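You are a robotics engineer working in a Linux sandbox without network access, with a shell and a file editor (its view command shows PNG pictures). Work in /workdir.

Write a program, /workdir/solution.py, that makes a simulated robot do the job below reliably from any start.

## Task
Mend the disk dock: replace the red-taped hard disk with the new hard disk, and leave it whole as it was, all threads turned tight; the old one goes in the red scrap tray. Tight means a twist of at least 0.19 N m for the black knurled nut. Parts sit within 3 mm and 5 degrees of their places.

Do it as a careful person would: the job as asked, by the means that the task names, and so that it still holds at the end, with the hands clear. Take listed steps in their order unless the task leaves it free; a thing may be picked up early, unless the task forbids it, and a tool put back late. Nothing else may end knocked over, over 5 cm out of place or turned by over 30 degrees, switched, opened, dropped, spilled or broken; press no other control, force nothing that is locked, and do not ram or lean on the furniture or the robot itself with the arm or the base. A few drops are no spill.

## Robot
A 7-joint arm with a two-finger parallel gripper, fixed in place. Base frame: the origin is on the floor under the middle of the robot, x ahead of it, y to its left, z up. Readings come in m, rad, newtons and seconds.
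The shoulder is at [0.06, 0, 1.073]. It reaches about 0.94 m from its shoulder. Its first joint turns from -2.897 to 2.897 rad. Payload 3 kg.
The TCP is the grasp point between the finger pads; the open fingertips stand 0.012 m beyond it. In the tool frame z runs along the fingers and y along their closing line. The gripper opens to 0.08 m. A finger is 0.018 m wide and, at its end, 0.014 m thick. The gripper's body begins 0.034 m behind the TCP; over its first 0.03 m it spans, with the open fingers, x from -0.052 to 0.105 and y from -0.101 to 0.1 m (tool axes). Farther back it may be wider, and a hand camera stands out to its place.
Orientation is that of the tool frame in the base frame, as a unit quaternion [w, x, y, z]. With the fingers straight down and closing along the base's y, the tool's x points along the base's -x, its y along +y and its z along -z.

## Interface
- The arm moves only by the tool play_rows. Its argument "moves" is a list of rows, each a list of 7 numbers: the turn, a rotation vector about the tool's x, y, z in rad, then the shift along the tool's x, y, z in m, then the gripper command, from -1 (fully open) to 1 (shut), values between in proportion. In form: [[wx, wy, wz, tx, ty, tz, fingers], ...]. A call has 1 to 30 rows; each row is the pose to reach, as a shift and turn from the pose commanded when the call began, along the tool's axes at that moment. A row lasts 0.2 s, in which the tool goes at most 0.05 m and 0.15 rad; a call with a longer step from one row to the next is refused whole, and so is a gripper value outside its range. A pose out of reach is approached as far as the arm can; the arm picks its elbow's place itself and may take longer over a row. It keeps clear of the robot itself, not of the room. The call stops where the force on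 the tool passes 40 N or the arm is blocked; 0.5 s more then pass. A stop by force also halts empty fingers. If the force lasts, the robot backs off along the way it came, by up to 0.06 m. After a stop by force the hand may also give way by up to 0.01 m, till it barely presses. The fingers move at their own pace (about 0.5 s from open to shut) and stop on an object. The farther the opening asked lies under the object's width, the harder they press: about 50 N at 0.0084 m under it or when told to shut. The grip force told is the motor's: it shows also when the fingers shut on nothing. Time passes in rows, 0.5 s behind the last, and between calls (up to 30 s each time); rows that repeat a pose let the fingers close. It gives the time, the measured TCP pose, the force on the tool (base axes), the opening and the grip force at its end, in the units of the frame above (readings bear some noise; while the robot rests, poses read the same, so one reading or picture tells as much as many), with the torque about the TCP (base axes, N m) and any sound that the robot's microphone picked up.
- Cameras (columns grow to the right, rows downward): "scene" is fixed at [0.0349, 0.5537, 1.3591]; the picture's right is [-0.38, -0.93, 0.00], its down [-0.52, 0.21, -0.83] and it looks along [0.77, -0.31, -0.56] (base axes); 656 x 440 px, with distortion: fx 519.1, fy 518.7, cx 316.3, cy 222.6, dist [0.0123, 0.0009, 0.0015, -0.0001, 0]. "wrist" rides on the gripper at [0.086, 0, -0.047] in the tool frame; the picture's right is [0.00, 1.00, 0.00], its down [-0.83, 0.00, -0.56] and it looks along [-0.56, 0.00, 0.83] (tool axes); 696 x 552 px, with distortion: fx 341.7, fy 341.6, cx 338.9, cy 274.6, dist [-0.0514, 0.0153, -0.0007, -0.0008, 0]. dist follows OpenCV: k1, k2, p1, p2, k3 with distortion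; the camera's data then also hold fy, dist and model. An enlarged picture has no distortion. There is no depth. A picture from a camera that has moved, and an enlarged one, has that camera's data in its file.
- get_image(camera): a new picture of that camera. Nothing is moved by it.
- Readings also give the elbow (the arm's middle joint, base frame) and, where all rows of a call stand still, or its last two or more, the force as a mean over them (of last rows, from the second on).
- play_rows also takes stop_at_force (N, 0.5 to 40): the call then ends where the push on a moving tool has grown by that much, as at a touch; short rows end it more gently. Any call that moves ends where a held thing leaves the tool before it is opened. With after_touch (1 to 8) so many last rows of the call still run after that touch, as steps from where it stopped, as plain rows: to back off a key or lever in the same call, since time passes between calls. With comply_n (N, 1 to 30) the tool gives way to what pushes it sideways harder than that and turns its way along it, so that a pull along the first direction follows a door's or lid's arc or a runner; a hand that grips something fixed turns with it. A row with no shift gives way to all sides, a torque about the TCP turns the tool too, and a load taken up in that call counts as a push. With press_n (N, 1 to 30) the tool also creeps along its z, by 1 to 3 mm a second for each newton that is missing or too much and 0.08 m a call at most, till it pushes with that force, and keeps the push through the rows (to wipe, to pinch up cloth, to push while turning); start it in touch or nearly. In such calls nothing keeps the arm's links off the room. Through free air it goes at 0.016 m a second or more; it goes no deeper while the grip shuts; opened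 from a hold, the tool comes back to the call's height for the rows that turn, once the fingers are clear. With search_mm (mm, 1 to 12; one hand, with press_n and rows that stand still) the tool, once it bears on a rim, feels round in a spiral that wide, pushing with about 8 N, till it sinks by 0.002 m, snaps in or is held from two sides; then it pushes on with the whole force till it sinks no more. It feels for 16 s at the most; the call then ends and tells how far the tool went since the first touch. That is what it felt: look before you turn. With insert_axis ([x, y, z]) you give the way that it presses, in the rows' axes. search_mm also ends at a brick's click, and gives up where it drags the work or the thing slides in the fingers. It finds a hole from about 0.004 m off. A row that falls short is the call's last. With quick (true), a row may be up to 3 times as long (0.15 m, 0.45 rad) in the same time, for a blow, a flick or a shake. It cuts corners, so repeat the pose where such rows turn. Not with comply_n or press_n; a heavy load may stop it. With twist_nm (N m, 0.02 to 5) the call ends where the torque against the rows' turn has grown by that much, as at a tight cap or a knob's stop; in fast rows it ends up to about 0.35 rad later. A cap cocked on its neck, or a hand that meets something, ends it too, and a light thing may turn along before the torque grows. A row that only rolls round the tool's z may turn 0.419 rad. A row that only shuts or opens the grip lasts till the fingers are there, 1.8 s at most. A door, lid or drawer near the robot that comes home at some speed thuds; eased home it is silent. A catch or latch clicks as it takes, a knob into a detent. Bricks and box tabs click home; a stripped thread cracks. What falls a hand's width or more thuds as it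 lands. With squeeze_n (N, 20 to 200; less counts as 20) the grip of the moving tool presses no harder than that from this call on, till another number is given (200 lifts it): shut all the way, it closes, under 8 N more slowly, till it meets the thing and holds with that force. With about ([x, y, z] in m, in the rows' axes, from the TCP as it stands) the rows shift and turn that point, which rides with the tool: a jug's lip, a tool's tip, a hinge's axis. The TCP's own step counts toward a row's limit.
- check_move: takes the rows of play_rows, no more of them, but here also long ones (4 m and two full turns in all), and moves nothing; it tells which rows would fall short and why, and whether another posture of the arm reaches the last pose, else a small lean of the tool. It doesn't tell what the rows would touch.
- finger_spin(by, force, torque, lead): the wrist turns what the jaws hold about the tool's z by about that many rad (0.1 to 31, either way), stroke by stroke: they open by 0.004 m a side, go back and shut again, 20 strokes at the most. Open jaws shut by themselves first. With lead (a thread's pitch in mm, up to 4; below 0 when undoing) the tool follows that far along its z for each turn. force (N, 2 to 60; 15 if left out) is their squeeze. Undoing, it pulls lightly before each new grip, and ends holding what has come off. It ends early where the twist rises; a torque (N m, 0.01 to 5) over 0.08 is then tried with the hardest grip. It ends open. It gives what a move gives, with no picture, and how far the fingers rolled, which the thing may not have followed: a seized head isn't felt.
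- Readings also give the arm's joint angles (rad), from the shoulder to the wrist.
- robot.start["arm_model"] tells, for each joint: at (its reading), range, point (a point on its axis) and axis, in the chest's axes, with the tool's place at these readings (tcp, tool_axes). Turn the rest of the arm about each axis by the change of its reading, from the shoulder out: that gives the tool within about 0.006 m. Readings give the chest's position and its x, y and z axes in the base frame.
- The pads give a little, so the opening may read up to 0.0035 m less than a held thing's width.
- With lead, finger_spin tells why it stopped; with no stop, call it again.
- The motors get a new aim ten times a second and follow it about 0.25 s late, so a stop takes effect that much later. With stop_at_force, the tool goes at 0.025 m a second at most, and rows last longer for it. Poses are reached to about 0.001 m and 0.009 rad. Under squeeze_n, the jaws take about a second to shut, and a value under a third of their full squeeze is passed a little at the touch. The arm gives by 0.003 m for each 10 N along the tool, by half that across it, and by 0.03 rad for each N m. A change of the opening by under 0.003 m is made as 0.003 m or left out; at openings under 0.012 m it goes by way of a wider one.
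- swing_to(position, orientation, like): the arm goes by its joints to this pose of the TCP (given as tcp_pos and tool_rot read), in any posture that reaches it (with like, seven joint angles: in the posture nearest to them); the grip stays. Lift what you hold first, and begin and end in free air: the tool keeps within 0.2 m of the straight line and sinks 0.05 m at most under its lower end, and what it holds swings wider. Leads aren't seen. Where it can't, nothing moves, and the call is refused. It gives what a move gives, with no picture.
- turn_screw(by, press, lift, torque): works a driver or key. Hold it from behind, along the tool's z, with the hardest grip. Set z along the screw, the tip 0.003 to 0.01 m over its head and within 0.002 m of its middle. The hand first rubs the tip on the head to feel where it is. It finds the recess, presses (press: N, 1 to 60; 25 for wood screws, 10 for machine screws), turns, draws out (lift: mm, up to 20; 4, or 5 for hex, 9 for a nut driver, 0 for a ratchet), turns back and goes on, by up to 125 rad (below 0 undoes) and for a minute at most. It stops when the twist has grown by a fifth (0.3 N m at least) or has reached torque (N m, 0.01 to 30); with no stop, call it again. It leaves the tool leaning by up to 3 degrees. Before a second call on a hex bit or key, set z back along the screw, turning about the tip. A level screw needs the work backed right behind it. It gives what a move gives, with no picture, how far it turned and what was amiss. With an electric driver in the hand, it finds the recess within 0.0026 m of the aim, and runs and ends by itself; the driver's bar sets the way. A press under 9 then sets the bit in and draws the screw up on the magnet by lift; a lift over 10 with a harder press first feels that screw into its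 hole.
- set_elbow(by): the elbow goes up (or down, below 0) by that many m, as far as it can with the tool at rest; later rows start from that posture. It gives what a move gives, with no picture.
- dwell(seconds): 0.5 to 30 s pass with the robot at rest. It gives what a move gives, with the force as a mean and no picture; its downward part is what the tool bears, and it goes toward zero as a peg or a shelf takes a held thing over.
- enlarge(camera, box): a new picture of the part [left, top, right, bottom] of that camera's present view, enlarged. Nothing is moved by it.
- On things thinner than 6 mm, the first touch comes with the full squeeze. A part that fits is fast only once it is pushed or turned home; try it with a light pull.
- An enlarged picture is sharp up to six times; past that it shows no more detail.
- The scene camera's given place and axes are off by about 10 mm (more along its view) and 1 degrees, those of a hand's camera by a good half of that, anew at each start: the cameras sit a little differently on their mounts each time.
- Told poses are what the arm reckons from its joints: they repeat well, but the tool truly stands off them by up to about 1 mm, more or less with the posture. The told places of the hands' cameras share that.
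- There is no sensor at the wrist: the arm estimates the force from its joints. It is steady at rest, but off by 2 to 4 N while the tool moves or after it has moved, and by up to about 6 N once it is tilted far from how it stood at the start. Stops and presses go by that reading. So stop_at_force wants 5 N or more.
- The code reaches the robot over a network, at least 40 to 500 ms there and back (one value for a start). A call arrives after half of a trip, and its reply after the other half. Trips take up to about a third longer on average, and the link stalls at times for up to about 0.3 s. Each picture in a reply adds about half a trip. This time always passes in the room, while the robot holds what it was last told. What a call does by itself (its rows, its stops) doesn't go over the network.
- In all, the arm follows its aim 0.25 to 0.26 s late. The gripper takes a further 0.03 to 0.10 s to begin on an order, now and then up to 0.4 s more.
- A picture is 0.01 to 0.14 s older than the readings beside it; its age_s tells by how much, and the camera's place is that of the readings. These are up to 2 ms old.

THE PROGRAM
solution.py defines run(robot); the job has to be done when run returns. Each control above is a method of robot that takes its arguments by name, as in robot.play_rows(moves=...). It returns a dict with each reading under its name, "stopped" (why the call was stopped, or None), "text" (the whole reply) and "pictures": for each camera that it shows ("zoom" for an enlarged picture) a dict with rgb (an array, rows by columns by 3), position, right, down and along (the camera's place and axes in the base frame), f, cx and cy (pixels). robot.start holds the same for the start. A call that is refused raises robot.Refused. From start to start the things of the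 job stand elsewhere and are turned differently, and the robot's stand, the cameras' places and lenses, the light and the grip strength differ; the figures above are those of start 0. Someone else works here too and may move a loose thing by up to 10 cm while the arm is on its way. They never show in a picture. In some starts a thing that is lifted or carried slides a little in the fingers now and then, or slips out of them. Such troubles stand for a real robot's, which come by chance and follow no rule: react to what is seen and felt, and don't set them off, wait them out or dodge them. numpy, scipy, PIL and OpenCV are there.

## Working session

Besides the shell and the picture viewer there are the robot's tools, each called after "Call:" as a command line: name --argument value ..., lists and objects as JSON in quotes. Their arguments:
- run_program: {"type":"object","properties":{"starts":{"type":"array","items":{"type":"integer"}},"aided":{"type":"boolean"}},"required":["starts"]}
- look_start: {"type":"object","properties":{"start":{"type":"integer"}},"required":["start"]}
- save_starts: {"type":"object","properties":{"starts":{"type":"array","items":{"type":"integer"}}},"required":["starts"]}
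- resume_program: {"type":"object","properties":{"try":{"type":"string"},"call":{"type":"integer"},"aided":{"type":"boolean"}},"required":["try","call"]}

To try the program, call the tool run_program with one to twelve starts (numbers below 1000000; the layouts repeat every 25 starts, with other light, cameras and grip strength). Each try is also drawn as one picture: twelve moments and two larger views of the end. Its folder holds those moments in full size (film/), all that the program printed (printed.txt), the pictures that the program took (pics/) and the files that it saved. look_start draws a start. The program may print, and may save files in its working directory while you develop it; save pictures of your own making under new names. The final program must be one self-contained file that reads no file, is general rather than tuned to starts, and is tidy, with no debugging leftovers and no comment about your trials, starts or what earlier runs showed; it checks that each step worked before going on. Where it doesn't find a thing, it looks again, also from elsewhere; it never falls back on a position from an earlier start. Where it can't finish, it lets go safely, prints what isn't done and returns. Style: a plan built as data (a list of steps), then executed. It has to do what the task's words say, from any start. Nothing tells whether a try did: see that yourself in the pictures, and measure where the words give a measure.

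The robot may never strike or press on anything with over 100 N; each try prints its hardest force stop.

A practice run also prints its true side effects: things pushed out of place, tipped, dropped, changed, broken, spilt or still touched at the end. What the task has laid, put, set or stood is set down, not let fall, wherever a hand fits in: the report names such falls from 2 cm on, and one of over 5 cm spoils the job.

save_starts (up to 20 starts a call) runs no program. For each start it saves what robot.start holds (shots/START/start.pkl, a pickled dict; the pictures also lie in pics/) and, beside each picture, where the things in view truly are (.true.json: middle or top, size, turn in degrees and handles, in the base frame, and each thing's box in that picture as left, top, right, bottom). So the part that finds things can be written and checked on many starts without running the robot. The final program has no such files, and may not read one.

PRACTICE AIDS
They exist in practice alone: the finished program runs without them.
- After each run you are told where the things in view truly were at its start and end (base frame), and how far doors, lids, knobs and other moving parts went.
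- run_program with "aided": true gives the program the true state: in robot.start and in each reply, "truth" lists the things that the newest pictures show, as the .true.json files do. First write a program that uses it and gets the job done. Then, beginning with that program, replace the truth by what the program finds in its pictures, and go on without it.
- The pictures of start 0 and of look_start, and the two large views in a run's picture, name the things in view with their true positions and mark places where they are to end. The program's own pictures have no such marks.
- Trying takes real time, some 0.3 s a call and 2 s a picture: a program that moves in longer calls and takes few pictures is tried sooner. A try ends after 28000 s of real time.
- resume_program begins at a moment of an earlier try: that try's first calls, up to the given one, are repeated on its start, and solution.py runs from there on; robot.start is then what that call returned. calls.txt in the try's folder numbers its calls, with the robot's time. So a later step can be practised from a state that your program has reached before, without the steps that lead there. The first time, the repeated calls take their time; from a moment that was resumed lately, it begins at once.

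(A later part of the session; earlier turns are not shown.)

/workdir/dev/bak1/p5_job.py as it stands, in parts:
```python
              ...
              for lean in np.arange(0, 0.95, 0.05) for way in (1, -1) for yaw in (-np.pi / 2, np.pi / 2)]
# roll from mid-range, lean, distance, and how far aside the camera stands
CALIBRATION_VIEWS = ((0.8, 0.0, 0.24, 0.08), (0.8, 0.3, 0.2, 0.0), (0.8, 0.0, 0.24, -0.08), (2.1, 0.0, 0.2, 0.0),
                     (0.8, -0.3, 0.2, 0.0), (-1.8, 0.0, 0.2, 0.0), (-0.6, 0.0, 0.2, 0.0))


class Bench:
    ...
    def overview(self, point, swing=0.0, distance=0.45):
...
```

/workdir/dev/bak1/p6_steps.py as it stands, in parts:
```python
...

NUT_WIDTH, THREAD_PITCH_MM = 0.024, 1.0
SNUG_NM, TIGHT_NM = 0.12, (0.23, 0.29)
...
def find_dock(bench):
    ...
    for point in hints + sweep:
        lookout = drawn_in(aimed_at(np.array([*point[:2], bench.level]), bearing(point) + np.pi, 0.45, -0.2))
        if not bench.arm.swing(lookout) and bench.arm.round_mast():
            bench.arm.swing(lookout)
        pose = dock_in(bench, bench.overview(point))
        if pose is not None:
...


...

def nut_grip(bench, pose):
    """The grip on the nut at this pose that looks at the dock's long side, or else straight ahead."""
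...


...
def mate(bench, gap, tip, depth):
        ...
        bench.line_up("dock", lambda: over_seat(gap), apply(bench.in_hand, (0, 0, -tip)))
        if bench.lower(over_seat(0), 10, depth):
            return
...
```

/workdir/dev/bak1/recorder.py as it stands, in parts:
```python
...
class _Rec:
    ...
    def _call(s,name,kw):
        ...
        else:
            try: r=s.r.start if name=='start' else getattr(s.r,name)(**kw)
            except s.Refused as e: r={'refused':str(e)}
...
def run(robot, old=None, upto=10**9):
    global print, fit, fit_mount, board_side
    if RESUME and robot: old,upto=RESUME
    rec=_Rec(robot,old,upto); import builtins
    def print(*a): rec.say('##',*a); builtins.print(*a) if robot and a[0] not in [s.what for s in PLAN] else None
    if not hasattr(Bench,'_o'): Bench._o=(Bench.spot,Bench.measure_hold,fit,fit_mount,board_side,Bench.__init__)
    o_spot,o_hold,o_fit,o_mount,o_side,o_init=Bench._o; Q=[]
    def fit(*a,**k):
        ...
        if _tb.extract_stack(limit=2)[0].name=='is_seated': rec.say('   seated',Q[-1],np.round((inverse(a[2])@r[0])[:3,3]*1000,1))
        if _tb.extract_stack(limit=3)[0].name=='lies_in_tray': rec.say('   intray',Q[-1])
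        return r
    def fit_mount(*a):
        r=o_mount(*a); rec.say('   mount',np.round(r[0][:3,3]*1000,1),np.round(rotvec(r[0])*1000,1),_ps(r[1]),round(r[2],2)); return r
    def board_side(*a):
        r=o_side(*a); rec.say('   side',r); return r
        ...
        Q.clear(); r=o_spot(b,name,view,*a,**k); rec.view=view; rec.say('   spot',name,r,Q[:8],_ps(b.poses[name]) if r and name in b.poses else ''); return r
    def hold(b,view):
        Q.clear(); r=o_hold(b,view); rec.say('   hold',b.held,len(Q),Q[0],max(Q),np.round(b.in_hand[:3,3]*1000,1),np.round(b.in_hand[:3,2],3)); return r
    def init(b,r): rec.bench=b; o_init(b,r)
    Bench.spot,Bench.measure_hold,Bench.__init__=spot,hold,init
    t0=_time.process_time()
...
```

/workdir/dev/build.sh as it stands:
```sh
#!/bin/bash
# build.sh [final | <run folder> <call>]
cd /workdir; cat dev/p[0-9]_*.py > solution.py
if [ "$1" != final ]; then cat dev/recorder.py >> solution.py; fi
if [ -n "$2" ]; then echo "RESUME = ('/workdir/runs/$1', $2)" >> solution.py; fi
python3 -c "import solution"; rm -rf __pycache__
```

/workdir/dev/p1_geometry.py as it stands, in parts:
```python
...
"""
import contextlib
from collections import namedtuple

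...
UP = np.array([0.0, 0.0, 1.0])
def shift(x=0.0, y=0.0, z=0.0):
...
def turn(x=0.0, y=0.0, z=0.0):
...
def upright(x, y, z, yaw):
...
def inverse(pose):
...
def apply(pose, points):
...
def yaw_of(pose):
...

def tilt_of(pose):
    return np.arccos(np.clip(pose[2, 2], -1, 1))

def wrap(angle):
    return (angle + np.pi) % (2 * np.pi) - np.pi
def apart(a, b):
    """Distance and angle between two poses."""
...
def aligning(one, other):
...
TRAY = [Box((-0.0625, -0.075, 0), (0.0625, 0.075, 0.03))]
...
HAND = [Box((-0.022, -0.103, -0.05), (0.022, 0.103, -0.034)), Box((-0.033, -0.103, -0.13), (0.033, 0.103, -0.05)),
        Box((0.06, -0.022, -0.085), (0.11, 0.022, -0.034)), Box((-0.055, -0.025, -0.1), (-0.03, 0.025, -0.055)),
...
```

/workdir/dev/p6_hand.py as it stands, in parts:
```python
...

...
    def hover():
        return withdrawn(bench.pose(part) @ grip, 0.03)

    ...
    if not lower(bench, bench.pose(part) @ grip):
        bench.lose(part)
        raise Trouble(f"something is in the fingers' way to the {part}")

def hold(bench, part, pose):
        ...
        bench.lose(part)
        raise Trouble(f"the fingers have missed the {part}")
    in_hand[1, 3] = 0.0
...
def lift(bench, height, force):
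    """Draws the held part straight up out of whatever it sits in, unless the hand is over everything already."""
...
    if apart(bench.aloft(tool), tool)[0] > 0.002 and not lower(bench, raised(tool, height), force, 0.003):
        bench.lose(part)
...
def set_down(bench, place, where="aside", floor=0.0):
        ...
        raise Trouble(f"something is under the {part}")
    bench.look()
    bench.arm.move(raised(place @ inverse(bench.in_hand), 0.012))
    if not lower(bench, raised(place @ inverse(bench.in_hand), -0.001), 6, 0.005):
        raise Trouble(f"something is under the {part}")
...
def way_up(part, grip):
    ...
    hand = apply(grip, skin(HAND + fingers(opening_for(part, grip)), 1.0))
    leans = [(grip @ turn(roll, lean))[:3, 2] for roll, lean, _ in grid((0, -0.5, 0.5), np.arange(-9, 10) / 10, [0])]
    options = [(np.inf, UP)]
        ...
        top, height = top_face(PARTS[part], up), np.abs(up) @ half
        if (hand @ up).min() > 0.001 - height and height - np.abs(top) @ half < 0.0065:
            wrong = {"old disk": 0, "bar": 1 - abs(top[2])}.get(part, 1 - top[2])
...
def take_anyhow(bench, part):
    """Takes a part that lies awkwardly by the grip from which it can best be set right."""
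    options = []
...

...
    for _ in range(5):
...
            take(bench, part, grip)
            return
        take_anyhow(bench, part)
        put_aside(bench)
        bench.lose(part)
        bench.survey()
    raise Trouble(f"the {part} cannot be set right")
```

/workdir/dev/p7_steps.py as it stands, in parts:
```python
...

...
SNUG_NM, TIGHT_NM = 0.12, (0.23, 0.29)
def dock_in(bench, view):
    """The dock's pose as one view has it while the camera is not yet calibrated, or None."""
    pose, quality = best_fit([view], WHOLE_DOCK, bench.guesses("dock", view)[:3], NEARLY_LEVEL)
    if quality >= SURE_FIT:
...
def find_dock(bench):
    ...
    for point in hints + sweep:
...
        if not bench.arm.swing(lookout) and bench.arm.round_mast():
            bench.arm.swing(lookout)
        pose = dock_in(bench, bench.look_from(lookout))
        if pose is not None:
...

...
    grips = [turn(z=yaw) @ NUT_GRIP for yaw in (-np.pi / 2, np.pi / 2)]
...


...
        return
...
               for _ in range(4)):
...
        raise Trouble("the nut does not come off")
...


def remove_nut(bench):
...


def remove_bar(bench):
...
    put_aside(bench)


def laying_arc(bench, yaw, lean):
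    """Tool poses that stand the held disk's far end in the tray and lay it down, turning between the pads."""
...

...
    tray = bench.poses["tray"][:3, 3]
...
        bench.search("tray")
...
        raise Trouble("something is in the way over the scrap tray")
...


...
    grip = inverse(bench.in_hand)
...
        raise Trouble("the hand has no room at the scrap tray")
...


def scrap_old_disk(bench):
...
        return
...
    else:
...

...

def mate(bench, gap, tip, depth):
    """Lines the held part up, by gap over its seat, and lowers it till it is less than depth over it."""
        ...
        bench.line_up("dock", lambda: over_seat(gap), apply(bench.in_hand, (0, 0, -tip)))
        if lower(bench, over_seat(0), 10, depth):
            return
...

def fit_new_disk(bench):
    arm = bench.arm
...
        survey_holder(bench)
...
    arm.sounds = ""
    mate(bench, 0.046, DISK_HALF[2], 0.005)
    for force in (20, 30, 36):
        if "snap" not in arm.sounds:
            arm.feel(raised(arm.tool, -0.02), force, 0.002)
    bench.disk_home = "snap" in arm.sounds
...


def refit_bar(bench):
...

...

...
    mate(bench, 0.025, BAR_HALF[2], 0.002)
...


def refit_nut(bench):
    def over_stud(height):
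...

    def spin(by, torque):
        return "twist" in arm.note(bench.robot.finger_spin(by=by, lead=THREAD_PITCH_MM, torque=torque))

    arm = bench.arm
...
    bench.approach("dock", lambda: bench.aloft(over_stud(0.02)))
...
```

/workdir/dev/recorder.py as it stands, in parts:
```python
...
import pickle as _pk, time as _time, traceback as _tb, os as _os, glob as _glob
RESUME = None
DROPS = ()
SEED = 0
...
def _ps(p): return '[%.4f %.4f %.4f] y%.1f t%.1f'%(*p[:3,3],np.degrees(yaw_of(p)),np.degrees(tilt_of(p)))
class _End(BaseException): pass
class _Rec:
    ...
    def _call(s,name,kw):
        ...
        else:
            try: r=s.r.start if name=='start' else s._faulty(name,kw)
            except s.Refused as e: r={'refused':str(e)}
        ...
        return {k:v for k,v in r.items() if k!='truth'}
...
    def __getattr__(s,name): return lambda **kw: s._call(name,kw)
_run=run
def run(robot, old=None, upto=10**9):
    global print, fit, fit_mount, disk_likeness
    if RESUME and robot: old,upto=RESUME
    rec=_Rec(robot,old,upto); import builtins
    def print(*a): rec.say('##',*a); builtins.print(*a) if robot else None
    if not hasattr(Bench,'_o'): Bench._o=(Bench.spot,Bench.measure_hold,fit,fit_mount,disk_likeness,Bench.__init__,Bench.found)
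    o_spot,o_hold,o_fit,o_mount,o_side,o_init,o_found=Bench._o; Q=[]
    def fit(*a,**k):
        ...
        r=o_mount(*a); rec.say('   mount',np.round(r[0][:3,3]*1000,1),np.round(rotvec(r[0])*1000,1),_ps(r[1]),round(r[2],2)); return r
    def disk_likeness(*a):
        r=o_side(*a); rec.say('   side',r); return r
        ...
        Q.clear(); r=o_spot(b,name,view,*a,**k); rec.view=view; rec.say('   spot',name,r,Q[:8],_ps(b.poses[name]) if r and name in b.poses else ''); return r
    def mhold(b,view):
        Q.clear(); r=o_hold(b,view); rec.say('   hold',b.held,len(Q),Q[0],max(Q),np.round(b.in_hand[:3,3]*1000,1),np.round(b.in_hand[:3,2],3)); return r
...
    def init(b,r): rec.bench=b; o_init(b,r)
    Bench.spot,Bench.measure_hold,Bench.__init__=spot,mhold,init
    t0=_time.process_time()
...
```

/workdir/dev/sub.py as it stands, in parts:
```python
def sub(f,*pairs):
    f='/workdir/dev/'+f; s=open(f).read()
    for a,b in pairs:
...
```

```bash
cd /workdir; python3 - <<'E'
import sys; sys.path.insert(0,'/workdir/dev')
from sub import *
sub('p1_geometry.py',('''HAND = [Box''','''TRAY_WALLS = ([Box((-0.0625, -0.075, 0), (0.0625, 0.075, TRAY_FLOOR))]
              + [Box((side * 0.058, -0.075, 0), (side * 0.0625, 0.075, 0.03)) for side in (-1, 1)]
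              + [Box((-0.0625, side * 0.07, 0), (0.0625, side * 0.075, 0.03)) for side in (-1, 1)])
HAND = [Box'''))
between('p6_hand.py','def fetch(',None,'''def fetch(bench, part, choose_grip):
    """Takes a part by the chosen grip; if it lies so that there is none, it is set right first."""
    for _ in range(5):
        grip = choose_grip()
        if grip is not None:
            take(bench, part, grip)
            return
        take_anyhow(bench, part)
        put_aside(bench)
        bench.lose(part)
        bench.survey()
    raise Trouble(f"the {part} cannot be set right")


''')
sub('p6_hand.py',('''set right; tells its way up."""''','''set right."""'''),
('''    bench.look()
    return way_up(part, inverse(bench.in_hand))[0]
''','''    bench.look()
'''),
('(0, -0.25, 0.25)','(0, -0.5, 0.5)'),
('''        raise Trouble(f"something is in the fingers' way''','''        bench.lose(part)
        raise Trouble(f"something is in the fingers' way'''),
('''        raise Trouble(f"the fingers have missed''','''        bench.lose(part)
        raise Trouble(f"the fingers have missed'''),
('''    tool = bench.arm.tool
    if apart(bench.aloft''','''    tool, part = bench.arm.tool, bench.held
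    if apart(bench.aloft'''),
('''        raise Trouble(f"the {bench.held} does not come free")''','''        bench.lose(part)
        raise Trouble(f"the {part} does not come free")'''),
('def reach_for(bench, part, grip, clear=0.03):\n    """Brings the open fingers round a part, after lining them up at the height clear over it."""','def reach_for(bench, part, grip):\n    """Brings the open fingers round a part, after lining them up just over it."""'),
('withdrawn(bench.pose(part) @ grip, clear)','withdrawn(bench.pose(part) @ grip, 0.03)'))
sub('p7_steps.py',('NUT_WIDTH, THREAD_PITCH_MM = 0.024, 1.0','THREAD_PITCH_MM = 1.0'),(', FREE)',', NEARLY_LEVEL)'),
('lookout = drawn_in(aimed_at(np.array([*point[:2], bench.level]), bearing(point) + np.pi, 0.45, -0.2))','lookout = bench.lookout(point, distance=0.45)'),
('bench.overview(point)','bench.look_from(lookout)'))
between('p7_steps.py','def nut_grip(','def laying_arc','''def stud_grip(bench):
    """The grip on the nut in its place from which the camera looks at the dock's near side."""
    grips = [turn(z=yaw) @ NUT_GRIP for yaw in (-np.pi / 2, np.pi / 2)]
    return min(grips, key=lambda grip: abs(posture(bench.seat("nut") @ grip)[1] + ROLL_MIDDLE))


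def fetch_nut(bench):
    """Gets the nut into the hand: unscrews it if it is on its stud, and else picks it up."""
    if bench.where["nut"] != "dock":
        fetch(bench, "nut", lambda: best_grip(bench, "nut", NUT_GRIPS))
        return
    arm, grip = bench.arm, stud_grip(bench)
    reach_for(bench, "nut", grip)
    bench.line_up("dock", lambda: bench.seat("nut") @ grip)
    bench.nut_tight = False
    if not any("come off" in arm.note(bench.robot.finger_spin(by=-31, lead=-THREAD_PITCH_MM, force=25, torque=1.0))
               for _ in range(4)):
        bench.lose("nut")
        raise Trouble("the nut does not come off")
    hold(bench, "nut", arm.tool @ shift(z=0.001) @ inverse(NUT_GRIP))


def remove_nut(bench):
    for_bar = free_place(bench, "bar", BAR_GRIPS[0])
    fetch_nut(bench)
    kept_free = [Thing(BAR, for_bar), Thing(fingers(0.05), for_bar @ BAR_GRIPS[0])]
    set_down(bench, free_place(bench, "nut", NUT_GRIP, keep=kept_free))


def remove_bar(bench):
    fetch(bench, "bar", lambda: best_grip(bench, "bar", BAR_GRIPS))
    lift(bench, 0.026, 12)
    put_aside(bench)


''')
between('p7_steps.py','def scrap_old_disk','def mate(','''def lay_in_tray(bench):
    """Lays the disk, which hangs in the fingers by its edges, flat in the tray."""
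    tray = bench.poses["tray"][:3, 3]
    if not bench.spot("tray", [bench.look_at(tray, bearing(tray) + np.pi, 0.33, aside=0.14)]):
        bench.search("tray")
    way = laying_way(bench)
    bench.approach("tray", lambda: raised(laying_arc(bench, *way)[0], 0.06))
    arc = laying_arc(bench, *way)
    if not lower(bench, raised(arc[0], 0.004), 8, 0.008):
        raise Trouble("something is in the way over the scrap tray")
    bench.arm.play(arc, squeeze_n=20, stop_at_force=20)
    flat = bench.poses["tray"] @ upright(0, 0, TRAY_FLOOR + DISK_HALF[0], way[0]) @ turn(y=np.pi / 2)
    let_go(bench, "tray", flat)
    bench.arm.move(backed_off(bench.arm.tool))


def set_in_tray(bench):
    """Sets the disk into the tray the way up that it is held."""
    grip = inverse(bench.in_hand)
    up = way_up("old disk", grip)[0]
    hand = apply(grip, bench.hand_points(opening_for("old disk", grip), loaded=False))
    places = [bench.poses["tray"] @ upright(0, 0, TRAY_FLOOR + np.abs(up) @ DISK_HALF, yaw) @ aligning(up, UP)
              for yaw in np.arange(4) * np.pi / 2]
    rooms = [bench.room(apply(place, hand) + (0, 0, 0.002)) if reachable(place @ grip) else 0 for place in places]
    if max(rooms) <= 0:
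        raise Trouble("the hand has no room at the scrap tray")
    set_down(bench, places[np.argmax(rooms)], "tray", TRAY_FLOOR)


def scrap_old_disk(bench):
    if lies_in_tray(bench):
        return
    grip = best_grip(bench, "old disk", EDGE_GRIPS)
    if grip is None:
        take_anyhow(bench, "old disk")
        set_in_tray(bench)
    else:
        take(bench, "old disk", grip)
        lift(bench, 0.05, 35)
        lay_in_tray(bench)


def lies_in_tray(bench):
    """Whether the old disk was last seen lying within the scrap tray's walls."""
    corners = apply(inverse(bench.poses["tray"]) @ bench.pose("old disk"), DISK[0].corners)
    return "old disk" in bench.poses and np.all(np.abs(corners) < (*TRAY[0].half[:2], 0.08))


def face_grip(bench):
    """The most upright grip on the new disk's faces that suits both its present place and the dock, or None."""
    dock = Thing(bench.shape("dock", without="new disk"), bench.poses["dock"])
    for grip in FACE_GRIPS:
        here, there = bench.pose("new disk") @ grip, bench.seat("new disk") @ grip
        if (all(reachable(pose) and posture(pose)[0] < STRETCH - 0.002 for pose in (here, there, raised(there, 0.11)))
                and clearance(apply(there, skin(HAND + fingers(0.02), 0.004)), [dock]) > 0.001
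                and clearance(apply(here, skin(HAND)), bench.things()) > 0.002
                and grip_room(bench, "new disk", grip) > 0.001):
            return grip
    return None


def survey_holder(bench):
    """Looks at both faces of the new disk, to learn which has the green board."""
    for _ in range(3):
        middle = apply(bench.poses["holder"], (0, 0, 0.05))
        near_end = min((yaw_of(bench.poses["holder"]) + quarter for quarter in (-np.pi / 2, np.pi / 2)),
                       key=lambda heading: np.cos(heading - bearing(middle)))
        views = [bench.look_at(middle, near_end + swing, 0.22, 0.2) for swing in (0.7, -0.7)]
        pose, quality = bench.refit("holder", views, bench.poses["holder"])
        things = bench.things("holder") + [Thing(FULL_HOLDER, pose)]
        likeness = [disk_likeness(views, raised(pose @ flip, HOLDER_SEAT), things) for flip in FLIPS[:2]]
        if quality >= GOOD_FIT and np.ptp(likeness) > 0.15:
            bench.poses["holder"] = pose @ FLIPS[np.argmax(likeness)]
            return
        bench.search("holder")
    raise Trouble("the new disk's sides cannot be told apart")


''')
sub('p7_steps.py',('if bench.lower(over_seat(0), 10, depth)','if lower(bench, over_seat(0), 10, depth)'))
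between('p7_steps.py','def fit_new_disk',None,'''def fit_new_disk(bench):
    arm = bench.arm
    if bench.where["new disk"] == "holder":
        survey_holder(bench)
    fetch(bench, "new disk", lambda: face_grip(bench))
    bench.disk_home = False
    lift(bench, 0.045, 35)
    arm.sounds = ""
    mate(bench, 0.046, DISK_HALF[2], 0.005)
    for force in (20, 30, 36):
        if "snap" not in arm.sounds:
            arm.feel(raised(arm.tool, -0.02), force, 0.002)
    bench.disk_home = "snap" in arm.sounds
    let_go(bench, "dock", widen=0.005)


def refit_bar(bench):
    suited = [grip for grip in BAR_GRIPS if reachable(bench.seat("bar") @ grip)]

    def choose_grip():
        grip = best_grip(bench, "bar", suited)
        return best_grip(bench, "bar", BAR_GRIPS) if grip is None else grip

    fetch(bench, "bar", choose_grip)
    lift(bench, 0.026, 12)
    if not reachable(bench.seat("bar") @ inverse(bench.in_hand)):       # its two ends are alike
        bench.in_hand = bench.in_hand @ turn(z=np.pi)
    mate(bench, 0.025, BAR_HALF[2], 0.002)
    let_go(bench, "dock")


def refit_nut(bench):
    def over_stud(height):
        return raised(bench.seat("nut") @ stud_grip(bench), height + bench.in_hand[2, 3] - NUT_GRIP[2, 3])

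    def spin(by, torque):
        return "twist" in arm.note(bench.robot.finger_spin(by=by, lead=THREAD_PITCH_MM, torque=torque))

    arm = bench.arm
    fetch_nut(bench)
    bench.approach("dock", lambda: bench.aloft(over_stud(0.02)))
    bench.travel(over_stud(0.012))
    bench.line_up("dock", lambda: over_stud(0.012))
    arm.feel(over_stud(0.0), 6, 0.001)
    bench.held, bench.where["nut"], arm.held_width = None, "dock", None
    if not any(spin(25, SNUG_NM) for _ in range(4)):
        bench.lose("nut")
        raise Trouble("the nut does not run down its thread")
    bench.nut_tight = any([spin(1.5, torque) for torque in TIGHT_NM])
    arm.open(0.04)


def is_mended(bench):
    return lies_in_tray(bench) and all(bench.where[part] == "dock" for part in ("new disk", "bar", "nut"))


# ---------------------------------------------------------------------------------------------
# The plan, and how it is carried out
# ---------------------------------------------------------------------------------------------

Step = namedtuple("Step", "what action worked")

PLAN = [
    Step("find the dock and its red-taped disk", survey_dock, lambda bench: bench.mat is not None),
    Step("unscrew the nut and set it aside", remove_nut, lambda bench: bench.where["nut"] == "aside"),
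    Step("lift off the bar and set it aside", remove_bar, lambda bench: bench.where["bar"] == "aside"),
    Step("lay the red-taped disk in the scrap tray", scrap_old_disk, lies_in_tray),
    Step("push the new disk home in the free slot", fit_new_disk,
         lambda bench: bench.disk_home and bench.is_seated("new disk")),
    Step("put the bar back on its pins", refit_bar, lambda bench: bench.is_seated("bar")),
    Step("screw the nut on tight", refit_nut, lambda bench: bench.nut_tight and bench.is_seated("nut")),
    Step("take the hand away and look the work over", Bench.rise, is_mended),
]
ATTEMPTS = 5


def regroup(bench):
    """After a mishap: empties the hand, backs away and finds out where everything is."""
    arm = bench.arm
    if arm.has_lost_hold():
        bench.lose(bench.held)
    if bench.held:
        bench.survey()
        put_aside(bench)
    else:
        arm.open(min(arm.gap + 0.006, FULLY_OPEN))
    if "dock" in bench.poses:
        bench.survey()


def carry_out(bench, step):
    """Does a step and looks over the bench, again if need be; tells whether it has worked."""
    for attempt in range(ATTEMPTS):
        try:
            if attempt:
                regroup(bench)
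            step.action(bench)
            bench.survey()
            if step.worked(bench):
                return True
            print(f"Trying to {step.what}: the check shows that it has not worked.")
        except (Trouble, bench.robot.Refused) as trouble:
            print(f"Trying to {step.what}: {trouble}.")
    return False


def leave_safely(bench):
    """Sets down what the hand holds, on free mat or else right under it, and takes the hand away."""
    arm, troubles = bench.arm, (Trouble, bench.robot.Refused)
    with contextlib.suppress(*troubles):
        if bench.held and not arm.has_lost_hold():
            put_aside(bench)
    with contextlib.suppress(*troubles):
        if bench.held and not arm.has_lost_hold():
            arm.feel(raised(arm.tool, bench.level - arm.tool[2, 3]), 6)
    with contextlib.suppress(*troubles):
        arm.open(min(arm.gap + 0.006, FULLY_OPEN))
        bench.rise()


def run(robot):
    bench = Bench(robot)
    for index, step in enumerate(PLAN):
        if not carry_out(bench, step):
            leave_safely(bench)
            print("Not done: " + "; ".join(left.what for left in PLAN[index:]) + ".")
            return
    print("Done: the dock is mended and the old disk is in the scrap tray.")
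''')
sub('p1_geometry.py',('from collections','import contextlib\nfrom collections'))
# recorder
sub('recorder.py',('fit_mount, board_side','fit_mount, disk_likeness'),('fit_mount,board_side,Bench.__init__)','fit_mount,disk_likeness,Bench.__init__,Bench.found)'),
('o_side,o_init=','o_side,o_init,o_found='),('def board_side(','def disk_likeness('),
("builtins.print(*a) if robot and a[0] not in [s.what for s in PLAN] else None","builtins.print(*a) if robot else None"),
("    def init(b,r)","    def found(b,part,pose,views):\n        rec.views=views; o_found(b,part,pose,views); rec.say('   FOUND',part,b.where[part],Q[-3:],_ps(b.pose(part)),np.round(b.pose(part)[:3,2],2))\n    Bench.found=found\n    def init(b,r)"),
("def hold(b,view)","def mhold(b,view)"),("=spot,hold,init","=spot,mhold,init"),
("        if _tb.extract_stack(limit=3)[0].name=='lies_in_tray': rec.say('   intray',Q[-1])\n",""),
("RESUME = None\n","RESUME = None\nDROPS = ()\n"),
("else getattr(s.r,name)(**kw)","else s._faulty(name,kw)"),
("    def __getattr__","""    def _faulty(s,name,kw):
        step=[f.name for f in _tb.extract_stack() if f.name in DROPS]
        if name=='play_rows' and step and s.bench.held and s.bench.arm.held_width:
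            if 'rng' not in s.__dict__: s.rng=np.random.default_rng(int(abs(s.start['tcp_pos'][0])*1e4)+SEED); s.left={}
            left=s.left.setdefault(step[0],s.rng.uniform(0.02,0.42)); rows=np.array(kw['moves'])
            way=np.cumsum(np.linalg.norm(np.diff(np.vstack([np.zeros(3),rows[:,3:6]]),axis=0),axis=1))
            s.left[step[0]]-=way[-1]
            if 0<left<=way[-1]:
                k=int(np.searchsorted(way,left)); rows=rows[np.minimum(np.arange(k+3),len(rows)-1)]; rows[k:,6]=max(-1,1-2*(s.bench.arm.gap+0.005)/0.08)
                s.r.play_rows(**dict(kw,moves=rows.tolist())); s.say('   INJECTED DROP',s.bench.held)
                return s.r.play_rows(moves=[[0,0,0,0,0,0,1]]*3)
        return getattr(s.r,name)(**kw)
    def __getattr__"""),("DROPS = ()\n","DROPS = ()\nSEED = 0\nALL = ('remove_nut','remove_bar','scrap_old_disk','fit_new_disk','refit_bar','refit_nut')\n"))
E
dev/build.sh; python3 -m pyflakes solution.py 2>&1 | head; wc -l solution.py
```

```text
python3.13: No module named pyflakes
1799 solution.py
```

Call:
run_program --starts '[5,10,11,20]' --aided true

```text
start 5: the program ran to its end; ended at 4 s after 3 calls; force stops 0; side effects: none; picture: runs/020_start5/film.png
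truly, at the start (base frame, m): disk dock middle [0.267, 0.718, 0.807], turned -27.0 degrees; blue hold-down bar middle [0.267, 0.718, 0.861], turned -27.0 degrees; hard disk middle [0.208, 0.747, 0.804], turned -27.0 degrees; hard disk middle [0.445, 0.703, 0.796], turned 1.0 degrees; hard disk middle [0.292, 0.705, 0.804], turned -27.0 degrees; hard disk middle [0.326, 0.688, 0.804], turned -27.0 degrees; black knurled nut middle [0.267, 0.718, 0.876], turned -27.0 degrees; red-taped hard disk middle [0.242, 0.73, 0.804], turned -27.0 degrees; red scrap tray top [0.037, 0.726, 0.744], turned 0.0 degrees
truly, at the end (base frame, m): disk dock middle [0.267, 0.718, 0.807], turned -27.0 degrees; blue hold-down bar middle [0.267, 0.718, 0.861], turned -27.0 degrees; hard disk middle [0.208, 0.747, 0.804], turned -27.0 degrees; hard disk middle [0.445, 0.703, 0.796], turned 1.0 degrees; hard disk middle [0.292, 0.705, 0.804], turned -27.0 degrees; hard disk middle [0.326, 0.688, 0.804], turned -27.0 degrees; black knurled nut middle [0.267, 0.718, 0.876], turned -27.0 degrees; red-taped hard disk middle [0.242, 0.73, 0.804], turned -27.0 degrees; red scrap tray top [0.037, 0.726, 0.744], turned 0.0 degrees; red scrap tray middle [0.037, 0.726, 0.755], turned 0.0 degrees; disk holder middle [0.445, 0.703, 0.756], turned 1.0 degrees
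CRASH NameError("name 'CALIBRATION_VIEWS' is not defined")

start 10: the program ran to its end; ended at 5 s after 3 calls; force stops 0; side effects: none; picture: runs/020_start10/film.png
truly, at the start (base frame, m): disk dock middle [0.281, 0.642, 0.807], turned -24.0 degrees; blue hold-down bar middle [0.281, 0.642, 0.861], turned -24.0 degrees; hard disk middle [0.22, 0.669, 0.804], turned -24.0 degrees; hard disk middle [0.387, 0.435, 0.796], turned -15.0 degrees; hard disk middle [0.306, 0.63, 0.804], turned -24.0 degrees; hard disk middle [0.341, 0.615, 0.804], turned -24.0 degrees; black knurled nut middle [0.281, 0.642, 0.876], turned -24.0 degrees; red-taped hard disk middle [0.255, 0.653, 0.804], turned -24.0 degrees; red scrap tray top [0.151, 0.805, 0.744], turned -45.0 degrees; disk holder middle [0.387, 0.435, 0.756], turned -15.0 degrees; red scrap tray middle [0.151, 0.805, 0.755], turned -45.0 degrees
truly, at the end (base frame, m): disk dock middle [0.281, 0.642, 0.807], turned -24.0 degrees; blue hold-down bar middle [0.281, 0.642, 0.861], turned -24.0 degrees; hard disk middle [0.22, 0.669, 0.804], turned -24.0 degrees; hard disk middle [0.387, 0.435, 0.796], turned -15.0 degrees; hard disk middle [0.306, 0.63, 0.804], turned -24.0 degrees; hard disk middle [0.341, 0.615, 0.804], turned -24.0 degrees; black knurled nut middle [0.281, 0.642, 0.876], turned -24.0 degrees; red-taped hard disk middle [0.255, 0.653, 0.804], turned -24.0 degrees; red scrap tray top [0.151, 0.805, 0.744], turned -45.0 degrees; disk holder middle [0.387, 0.435, 0.756], turned -15.0 degrees; red scrap tray middle [0.151, 0.805, 0.755], turned -45.0 degrees; leaflet middle [0.432, 0.884, 0.873], turned -43.0 degrees
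CRASH NameError("name 'CALIBRATION_VIEWS' is not defined")

start 11: the program ran to its end; ended at 4 s after 3 calls; force stops 0; side effects: none; picture: runs/020_start11/film.png
truly, at the start (base frame, m): disk dock middle [0.423, 0.637, 0.807], turned 78.0 degrees; blue hold-down bar middle [0.423, 0.637, 0.861], turned 78.0 degrees; hard disk middle [0.41, 0.573, 0.804], turned 78.0 degrees; hard disk middle [0.592, 0.599, 0.796], turned -10.0 degrees; hard disk middle [0.429, 0.665, 0.804], turned 78.0 degrees; hard disk middle [0.437, 0.702, 0.804], turned 78.0 degrees; black knurled nut middle [0.423, 0.637, 0.876], turned 78.0 degrees; red-taped hard disk middle [0.418, 0.61, 0.804], turned 78.0 degrees; red scrap tray top [0.187, 0.626, 0.744], turned 0.0 degrees
truly, at the end (base frame, m): disk dock middle [0.423, 0.637, 0.807], turned 78.0 degrees; blue hold-down bar middle [0.423, 0.637, 0.861], turned 78.0 degrees; hard disk middle [0.41, 0.573, 0.804], turned 78.0 degrees; hard disk middle [0.592, 0.599, 0.796], turned -10.0 degrees; hard disk middle [0.429, 0.665, 0.804], turned 78.0 degrees; hard disk middle [0.437, 0.702, 0.804], turned 78.0 degrees; black knurled nut middle [0.423, 0.637, 0.876], turned 78.0 degrees; red-taped hard disk middle [0.418, 0.61, 0.804], turned 78.0 degrees; red scrap tray top [0.187, 0.626, 0.744], turned 0.0 degrees; red scrap tray middle [0.187, 0.626, 0.755], turned 0.0 degrees; disk holder middle [0.592, 0.599, 0.756], turned -10.0 degrees
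CRASH NameError("name 'CALIBRATION_VIEWS' is not defined")

start 20: the program ran to its end; ended at 5 s after 3 calls; force stops 0; side effects: none; picture: runs/020_start20/film.png
truly, at the start (base frame, m): disk dock middle [0.201, 0.676, 0.807], turned 15.0 degrees; blue hold-down bar middle [0.201, 0.676, 0.861], turned 15.0 degrees; hard disk middle [0.137, 0.659, 0.804], turned 15.0 degrees; hard disk middle [0.434, 0.715, 0.796], turned -14.0 degrees; hard disk middle [0.228, 0.683, 0.804], turned 15.0 degrees; hard disk middle [0.265, 0.693, 0.804], turned 15.0 degrees; black knurled nut middle [0.201, 0.676, 0.876], turned 15.0 degrees; red-taped hard disk middle [0.174, 0.669, 0.804], turned 15.0 degrees; red scrap tray top [-0.013, 0.726, 0.744], turned 0.0 degrees
truly, at the end (base frame, m): disk dock middle [0.201, 0.676, 0.807], turned 15.0 degrees; blue hold-down bar middle [0.201, 0.676, 0.861], turned 15.0 degrees; hard disk middle [0.137, 0.659, 0.804], turned 15.0 degrees; hard disk middle [0.434, 0.715, 0.796], turned -14.0 degrees; hard disk middle [0.228, 0.683, 0.804], turned 15.0 degrees; hard disk middle [0.265, 0.693, 0.804], turned 15.0 degrees; black knurled nut middle [0.201, 0.676, 0.876], turned 15.0 degrees; red-taped hard disk middle [0.174, 0.669, 0.804], turned 15.0 degrees; red scrap tray top [-0.013, 0.726, 0.744], turned 0.0 degrees; red scrap tray middle [-0.013, 0.726, 0.755], turned 0.0 degrees
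CRASH NameError("name 'CALIBRATION_VIEWS' is not defined")
```

```bash
cd /workdir && cat > dev/lint.py <<'E'
import dis,builtins,types,re,glob
src=''.join(open(f).read() for f in sorted(glob.glob('/workdir/dev/p[0-9]_*.py'))); code=compile(src,'s','exec'); g={}; exec(code,g)
def walk(c):
    yield c
    for k in c.co_consts:
        if isinstance(k,types.CodeType): yield from walk(k)
used={i.argval for c in walk(code) for i in dis.get_instructions(c) if i.opname in('LOAD_GLOBAL',)}
bad=[n for n in used if n not in g and not hasattr(builtins,n)]
if bad: print('UNDEFINED',bad)
names=set(re.findall(r'def (\w+)',src))|{n for n in g if not n.startswith('__')}
un=[n for n in names if len(re.findall(r'\b'+n+r'\b',src))<2]
if un: print('unused',un)
attrs=set(re.findall(r'(?:bench|arm)\.(\w+)',src))-set(re.findall(r'def (\w+)',src))-set(re.findall(r'self\.(\w+)',src))
if attrs: print('NO ATTR',attrs)
long=[i+1 for i,l in enumerate(src.split('\n')) if len(l)>120]
if long: print('long lines',long)
E
echo 'python3 dev/lint.py' >> dev/build.sh
python3 - <<'E'
import sys; sys.path.insert(0,'/workdir/dev')
from sub import *
sub('p7_steps.py',('THREAD_PITCH_MM = 1.0','''# roll from mid-range, lean, distance, and how far aside the camera stands
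CALIBRATION_VIEWS = ((0.8, 0.0, 0.24, 0.08), (0.8, 0.3, 0.2, 0.0), (0.8, 0.0, 0.24, -0.08), (2.1, 0.0, 0.2, 0.0),
                     (0.8, -0.3, 0.2, 0.0), (-0.6, 0.0, 0.2, 0.0), (-1.8, 0.0, 0.2, 0.0))
THREAD_PITCH_MM = 1.0'''))
E
dev/build.sh
cat > /tmp/a.py <<'E'
exec(open('/workdir/dev/tools.py').read())
import time
rec=_Rec(None,'/workdir/runs/014_start20'); b=Bench(rec)
b.poses={'dock':upright(.2033,.6754,.7395,np.radians(15)),'tray':upright(-.0074,.726,.7395,0),'holder':upright(.4365,.7137,.7395,np.radians(165.7))}; b.level=.7395; b.slot=-.028
V=[View(dict(rec.old[i][2]['pictures']['wrist'],rgb=cv2.imread(rec.old[i][2]['pictures']['wrist']['file'])[:,:,::-1])) for i in (52,54)]
b.mat=MatMap(V,b.things(),b.poses['dock'][:3,3])
t=time.time(); pr('bar place',ps(free_place(b,'bar',BAR_GRIPS[0])),time.time()-t)
pr(way_up('bar',BAR_GRIPS[0]),way_up('nut',NUT_GRIP),way_up('new disk',FACE_GRIPS[20]),way_up('old disk',EDGE_GRIPS[0]))
b.where.update(nut='lost',bar='lost'); pr('face',face_grip(b))
def take(bench,part,grip):
    tool=bench.pose(part)@grip; up,c=way_up(part,grip); pr(part,'tool z',tool[:3,2].round(2),'x',tool[:3,0].round(2),'at',grip[:3,3].round(4),'up',up.round(2),round(c,2)); pr('   place',ps(free_place(bench,part,grip,up))); raise KeyError
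for part,r in (('nut',turn(y=np.pi/2)),('nut',turn(y=np.pi)),('bar',turn(x=np.pi/2)),('new disk',turn(y=np.pi/2)),('new disk',turn(x=np.pi/2)),('new disk',turn(x=np.pi)),('old disk',turn(y=np.pi/2))):
  for yaw in (0,1.57,4.7):
    b.where[part]='astray'; b.poses[part]=settled(PARTS[part],upright(.35,.56,0,yaw)@r,b.level); t=time.time()
    try: take_anyhow(b,part)
    except KeyError: pass
    except Trouble as e: pr(e)
    b.lose(part)
  pr(time.time()-t)
E
python3 /tmp/a.py
```

```text
unused ['tilt_of']
bar place [0.0133 0.5754 0.7455] yaw 0.00 tilt 0.00 0.3370192050933838
(array([0., 0., 1.]), np.float64(0.0)) (array([0., 0., 1.]), np.float64(0.0)) (array([0., 0., 1.]), np.float64(0.0)) (array([0., 0., 1.]), np.float64(0.0))
face None
nut tool z [-0.26 -0.   -0.97] x [ 0.97 -0.   -0.26] at [-0.0045  0.      0.0012] up [-0.4   0.    0.92] 0.41
   place [0.0333 0.5954 0.7526] yaw 80.00 tilt 23.43
nut tool z [-0.   -0.26 -0.97] x [-0.   -0.97  0.26] at [-0.0045  0.      0.0012] up [-0.79 -0.    0.61] 0.88
   place [0.4333 0.6054 0.7547] yaw 80.00 tilt 52.08
nut tool z [ 0.    0.26 -0.97] x [-0.01 -0.97 -0.26] at [-0.0045  0.      0.0012] up [-0.4   0.    0.92] 0.41
   place [0.0333 0.5954 0.7526] yaw 80.00 tilt 23.43
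1.7879419326782227
nut tool z [-0.38 -0.   -0.92] x [ 0.92  0.   -0.38] at [-0.0037  0.     -0.009 ] up [-0.96  0.   -0.27] 2.28
   place [0.0333 0.5954 0.7537] yaw -120.00 tilt 105.93
nut tool z [ 0.    0.38 -0.92] x [-0.   -0.92 -0.38] at [ 0.0037  0.     -0.009 ] up [ 0.96 -0.   -0.27] 2.28
   place [0.0333 0.5954 0.7537] yaw 60.00 tilt 105.93
nut tool z [-0.38  0.   -0.92] x [ 0.92 -0.01 -0.38] at [ 0.      0.0037 -0.009 ] up [ 0.    0.96 -0.27] 2.28
   place [0.0333 0.5954 0.7537] yaw 150.00 tilt 105.93
4.943220138549805
bar tool z [ 0. -0. -1.] x [1. 0. 0.] at [ 0.     0.006 -0.   ] up [1. 0. 0.] 2.0
   place [0.3633 0.6254 0.8495] yaw 180.00 tilt 90.00
bar tool z [ 0.  0. -1.] x [-0. -1. -0.] at [-0.     0.006  0.   ] up [0. 1. 0.] 2.0
   place [0.0133 0.5754 0.7535] yaw 180.00 tilt 90.00
bar tool z [-0.  0. -1.] x [-0.01 -1.    0.  ] at [ 0.     0.006 -0.   ] up [1. 0. 0.] 2.0
   place [0.0533 0.6054 0.8495] yaw 120.00 tilt 90.00
2.2815744876861572
new disk tool z [-0.26  0.   -0.97] x [ 0.97 -0.   -0.26] at [-0.0075 -0.      0.002 ] up [0. 0. 1.] 0.0
   place [0.4733 0.6154 0.7895] yaw 140.00 tilt 0.00
new disk tool z [-0.   -0.13 -0.99] x [-0.   -0.99  0.13] at [-0.0075  0.      0.001 ] up [-1. -0. -0.] 2.0
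there is no room on the mat for the new disk
new disk tool z [ 0.    0.26 -0.97] x [-0.01 -0.97 -0.26] at [-0.0075 -0.      0.002 ] up [0. 0. 1.] 0.0
   place [0.4733 0.6154 0.7895] yaw 130.00 tilt 0.00
1.6722688674926758
new disk tool z [-0.    0.26 -0.97] x [-0.   -0.97 -0.26] at [0.     0.0273 0.0073] up [0. 0. 1.] 0.0
   place [0.4233 0.6054 0.7895] yaw -120.00 tilt 0.00
new disk tool z [-0.26  0.   -0.97] x [ 0.97 -0.   -0.26] at [0.     0.0273 0.0073] up [0. 0. 1.] 0.0
   place [0.4033 0.6154 0.7895] yaw -130.00 tilt 0.00
new disk tool z [ 0.26 -0.   -0.97] x [-0.97  0.01 -0.26] at [0.     0.0273 0.0073] up [0. 0. 1.] 0.0
   place [0.4033 0.6154 0.7895] yaw -130.00 tilt 0.00
5.076555490493774
new disk tool z [-0.    0.26 -0.97] x [ 0.   -0.97 -0.26] at [ 0.      0.0113 -0.0423] up [0. 1. 0.] 2.0
   place [0.4033 0.6154 0.7745] yaw -120.00 tilt 90.00
new disk tool z [ 0.26 -0.   -0.97] x [-0.97  0.   -0.26] at [ 0.     -0.0113 -0.0423] up [-0. -1. -0.] 2.0
   place [0.4033 0.6154 0.7745] yaw 60.00 tilt 90.00
new disk tool z [-0.26  0.   -0.97] x [ 0.97 -0.01 -0.26] at [ 0.     -0.0113 -0.0423] up [-0. -1. -0.] 2.0
   place [0.4033 0.6154 0.7745] yaw 60.00 tilt 90.00
6.053460597991943
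old disk tool z [-0.13  0.   -0.99] x [-0.99  0.    0.13] at [-0.0075  0.      0.001 ] up [-1. -0. -0.] 0.0
there is no room on the mat for the old disk
old disk tool z [-0.   -0.13 -0.99] x [-0.   -0.99  0.13] at [-0.0075  0.      0.001 ] up [-1. -0. -0.] 0.0
there is no room on the mat for the old disk
old disk tool z [ 0.    0.13 -0.99] x [-0.01 -0.99 -0.13] at [-0.0075 -0.      0.001 ] up [-1. -0. -0.] 0.0
there is no room on the mat for the old disk
1.3745057582855225
```

```bash
cd /workdir && python3 - <<'E'
import sys; sys.path.insert(0,'/workdir/dev')
from sub import *
sub('p6_hand.py',('if (hand @ up).min() > 0.001 - height and height - np.abs(top) @ half < 0.0065:','if grip[:3, 2] @ up < -0.55 and (hand @ up).min() > 0.001 - height and height - np.abs(top) @ half < 0.01:'))
between('p1_geometry.py','def tilt_of','def wrap','')
sub('recorder.py',('def _ps(p)','def tilt_of(p): return np.arccos(np.clip(p[2,2],-1,1))\ndef _ps(p)'))
E
dev/build.sh; python3 /tmp/a.py | grep -E "^(bar|new)" | cut -c1-150
```

```text
bar place [0.0133 0.5754 0.7455] yaw 0.00 tilt 0.00 0.3269824981689453
bar tool z [ 0. -0. -1.] x [1. 0. 0.] at [ 0.     0.014 -0.   ] up [-0.    0.88 -0.48] 1.02
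bar tool z [ 0.  0. -1.] x [-0. -1. -0.] at [-0.     0.014  0.   ] up [-0.    0.88  0.48] 1.02
bar tool z [-0.  0. -1.] x [-0.01 -1.    0.  ] at [ 0.     0.014 -0.   ] up [-0.    0.88 -0.48] 1.02
new disk tool z [-0.71  0.   -0.71] x [-0.71  0.    0.71] at [-0.0089  0.      0.0089] up [0. 0. 1.] 0.0
new disk tool z [-0.   -0.13 -0.99] x [-0.   -0.99  0.13] at [-0.0075  0.      0.001 ] up [-1. -0. -0.] 2.0
new disk tool z [ 0.    0.13 -0.99] x [-0.01 -0.99 -0.13] at [-0.0075 -0.      0.001 ] up [-1. -0. -0.] 2.0
new disk tool z [-0.    0.61 -0.79] x [-0.   -0.79 -0.61] at [ 0.      0.0287 -0.013 ] up [0. 0. 1.] 0.0
new disk tool z [-0.61  0.   -0.79] x [ 0.79 -0.   -0.61] at [ 0.      0.0287 -0.013 ] up [0. 0. 1.] 0.0
new disk tool z [ 0.61 -0.01 -0.79] x [-0.79  0.01 -0.61] at [ 0.      0.0318 -0.0106] up [0. 0. 1.] 0.0
new disk tool z [-0.    0.61 -0.79] x [ 0.   -0.79 -0.61] at [ 0.      0.0301 -0.0393] up [0. 1. 0.] 2.0
new disk tool z [-0.61  0.   -0.79] x [ 0.79 -0.   -0.61] at [ 0.      0.0301 -0.0393] up [0. 1. 0.] 2.0
new disk tool z [-0.61  0.01 -0.79] x [ 0.79 -0.01 -0.61] at [ 0.     -0.0301 -0.0393] up [-0. -1. -0.] 2.0
```

Call:
run_program --starts '[5,10,11]' --aided true

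```text
start 5: the program ran to its end; ended at 716 s after 244 calls; force stops 0; side effects: none; picture: runs/021_start5/film.png
truly, at the start (base frame, m): disk dock middle [0.267, 0.718, 0.807], turned -27.0 degrees; blue hold-down bar middle [0.267, 0.718, 0.861], turned -27.0 degrees; hard disk middle [0.208, 0.747, 0.804], turned -27.0 degrees; hard disk middle [0.445, 0.703, 0.796], turned 1.0 degrees; hard disk middle [0.292, 0.705, 0.804], turned -27.0 degrees; hard disk middle [0.326, 0.688, 0.804], turned -27.0 degrees; black knurled nut middle [0.267, 0.718, 0.876], turned -27.0 degrees; red-taped hard disk middle [0.242, 0.73, 0.804], turned -27.0 degrees; red scrap tray top [0.037, 0.726, 0.744], turned 0.0 degrees
truly, at the end (base frame, m): disk dock middle [0.267, 0.718, 0.807], turned -27.0 degrees; blue hold-down bar middle [0.267, 0.718, 0.861], turned -26.0 degrees; hard disk middle [0.208, 0.747, 0.804], turned -27.0 degrees; hard disk middle [0.242, 0.73, 0.804], turned -27.0 degrees; hard disk middle [0.292, 0.705, 0.804], turned -27.0 degrees; hard disk middle [0.326, 0.688, 0.804], turned -27.0 degrees; black knurled nut middle [0.267, 0.718, 0.876], turned 165.0 degrees; red-taped hard disk middle [0.037, 0.727, 0.751], turned 24.0 degrees; red scrap tray top [0.037, 0.726, 0.744], turned 0.0 degrees; red scrap tray middle [0.037, 0.726, 0.755], turned 0.0 degrees; orange keycap middle [-0.18, 0.721, 0.746], turned 0.0 degrees
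Done: the dock is mended and the old disk is in the scrap tray.

start 10: the program ran to its end; ended at 1061 s after 410 calls; force stops 0; side effects: none; picture: runs/021_start10/film.png
truly, at the start (base frame, m): disk dock middle [0.281, 0.642, 0.807], turned -24.0 degrees; blue hold-down bar middle [0.281, 0.642, 0.861], turned -24.0 degrees; hard disk middle [0.22, 0.669, 0.804], turned -24.0 degrees; hard disk middle [0.387, 0.435, 0.796], turned -15.0 degrees; hard disk middle [0.306, 0.63, 0.804], turned -24.0 degrees; hard disk middle [0.341, 0.615, 0.804], turned -24.0 degrees; black knurled nut middle [0.281, 0.642, 0.876], turned -24.0 degrees; red-taped hard disk middle [0.255, 0.653, 0.804], turned -24.0 degrees; red scrap tray top [0.151, 0.805, 0.744], turned -45.0 degrees; disk holder middle [0.387, 0.435, 0.756], turned -15.0 degrees; red scrap tray middle [0.151, 0.805, 0.755], turned -45.0 degrees
truly, at the end (base frame, m): disk dock middle [0.281, 0.642, 0.807], turned -24.0 degrees; blue hold-down bar middle [0.281, 0.642, 0.861], turned -24.0 degrees; hard disk middle [0.22, 0.669, 0.804], turned -24.0 degrees; hard disk middle [0.255, 0.653, 0.804], turned -24.0 degrees; hard disk middle [0.306, 0.63, 0.804], turned -24.0 degrees; hard disk middle [0.341, 0.615, 0.804], turned -24.0 degrees; black knurled nut middle [0.281, 0.642, 0.876], turned 58.0 degrees; red-taped hard disk middle [0.153, 0.807, 0.751], turned -6.0 degrees; red scrap tray top [0.148, 0.808, 0.744], turned -46.0 degrees; red scrap tray middle [0.148, 0.808, 0.755], turned -46.0 degrees; disk holder middle [0.387, 0.435, 0.756], turned -15.0 degrees
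Trying to unscrew the nut and set it aside: something is under the nut.
Trying to lift off the bar and set it aside: it slipped out of the fingers.
Trying to lift off the bar and set it aside: the bar is no longer where it was.
Done: the dock is mended and the old disk is in the scrap tray.

start 11: the program ran to its end; ended at 753 s after 256 calls; force stops 0; side effects: none; picture: runs/021_start11/film.png
truly, at the start (base frame, m): disk dock middle [0.423, 0.637, 0.807], turned 78.0 degrees; blue hold-down bar middle [0.423, 0.637, 0.861], turned 78.0 degrees; hard disk middle [0.41, 0.573, 0.804], turned 78.0 degrees; hard disk middle [0.592, 0.599, 0.796], turned -10.0 degrees; hard disk middle [0.429, 0.665, 0.804], turned 78.0 degrees; hard disk middle [0.437, 0.702, 0.804], turned 78.0 degrees; black knurled nut middle [0.423, 0.637, 0.876], turned 78.0 degrees; red-taped hard disk middle [0.418, 0.61, 0.804], turned 78.0 degrees; red scrap tray top [0.187, 0.626, 0.744], turned 0.0 degrees
truly, at the end (base frame, m): disk dock middle [0.423, 0.637, 0.807], turned 78.0 degrees; blue hold-down bar middle [0.423, 0.636, 0.861], turned 78.0 degrees; hard disk middle [0.41, 0.572, 0.804], turned 78.0 degrees; hard disk middle [0.418, 0.61, 0.804], turned 78.0 degrees; hard disk middle [0.429, 0.665, 0.804], turned 78.0 degrees; hard disk middle [0.437, 0.702, 0.804], turned 78.0 degrees; black knurled nut middle [0.423, 0.637, 0.876], turned -114.0 degrees; red-taped hard disk middle [0.186, 0.626, 0.751], turned 79.0 degrees; red scrap tray top [0.187, 0.626, 0.744], turned 0.0 degrees; red scrap tray middle [0.187, 0.626, 0.755], turned 0.0 degrees; leaflet middle [0.5, 0.92, 0.873], turned 4.0 degrees; orange keycap middle [-0.03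, 0.621, 0.746], turned 0.0 degrees; white keycap middle [-0.03, 0.566, 0.746], turned 0.0 degrees; black volume knob middle [-0.05, 0.716, 0.748], turned 0.0 degrees
Done: the dock is mended and the old disk is in the scrap tray.
```

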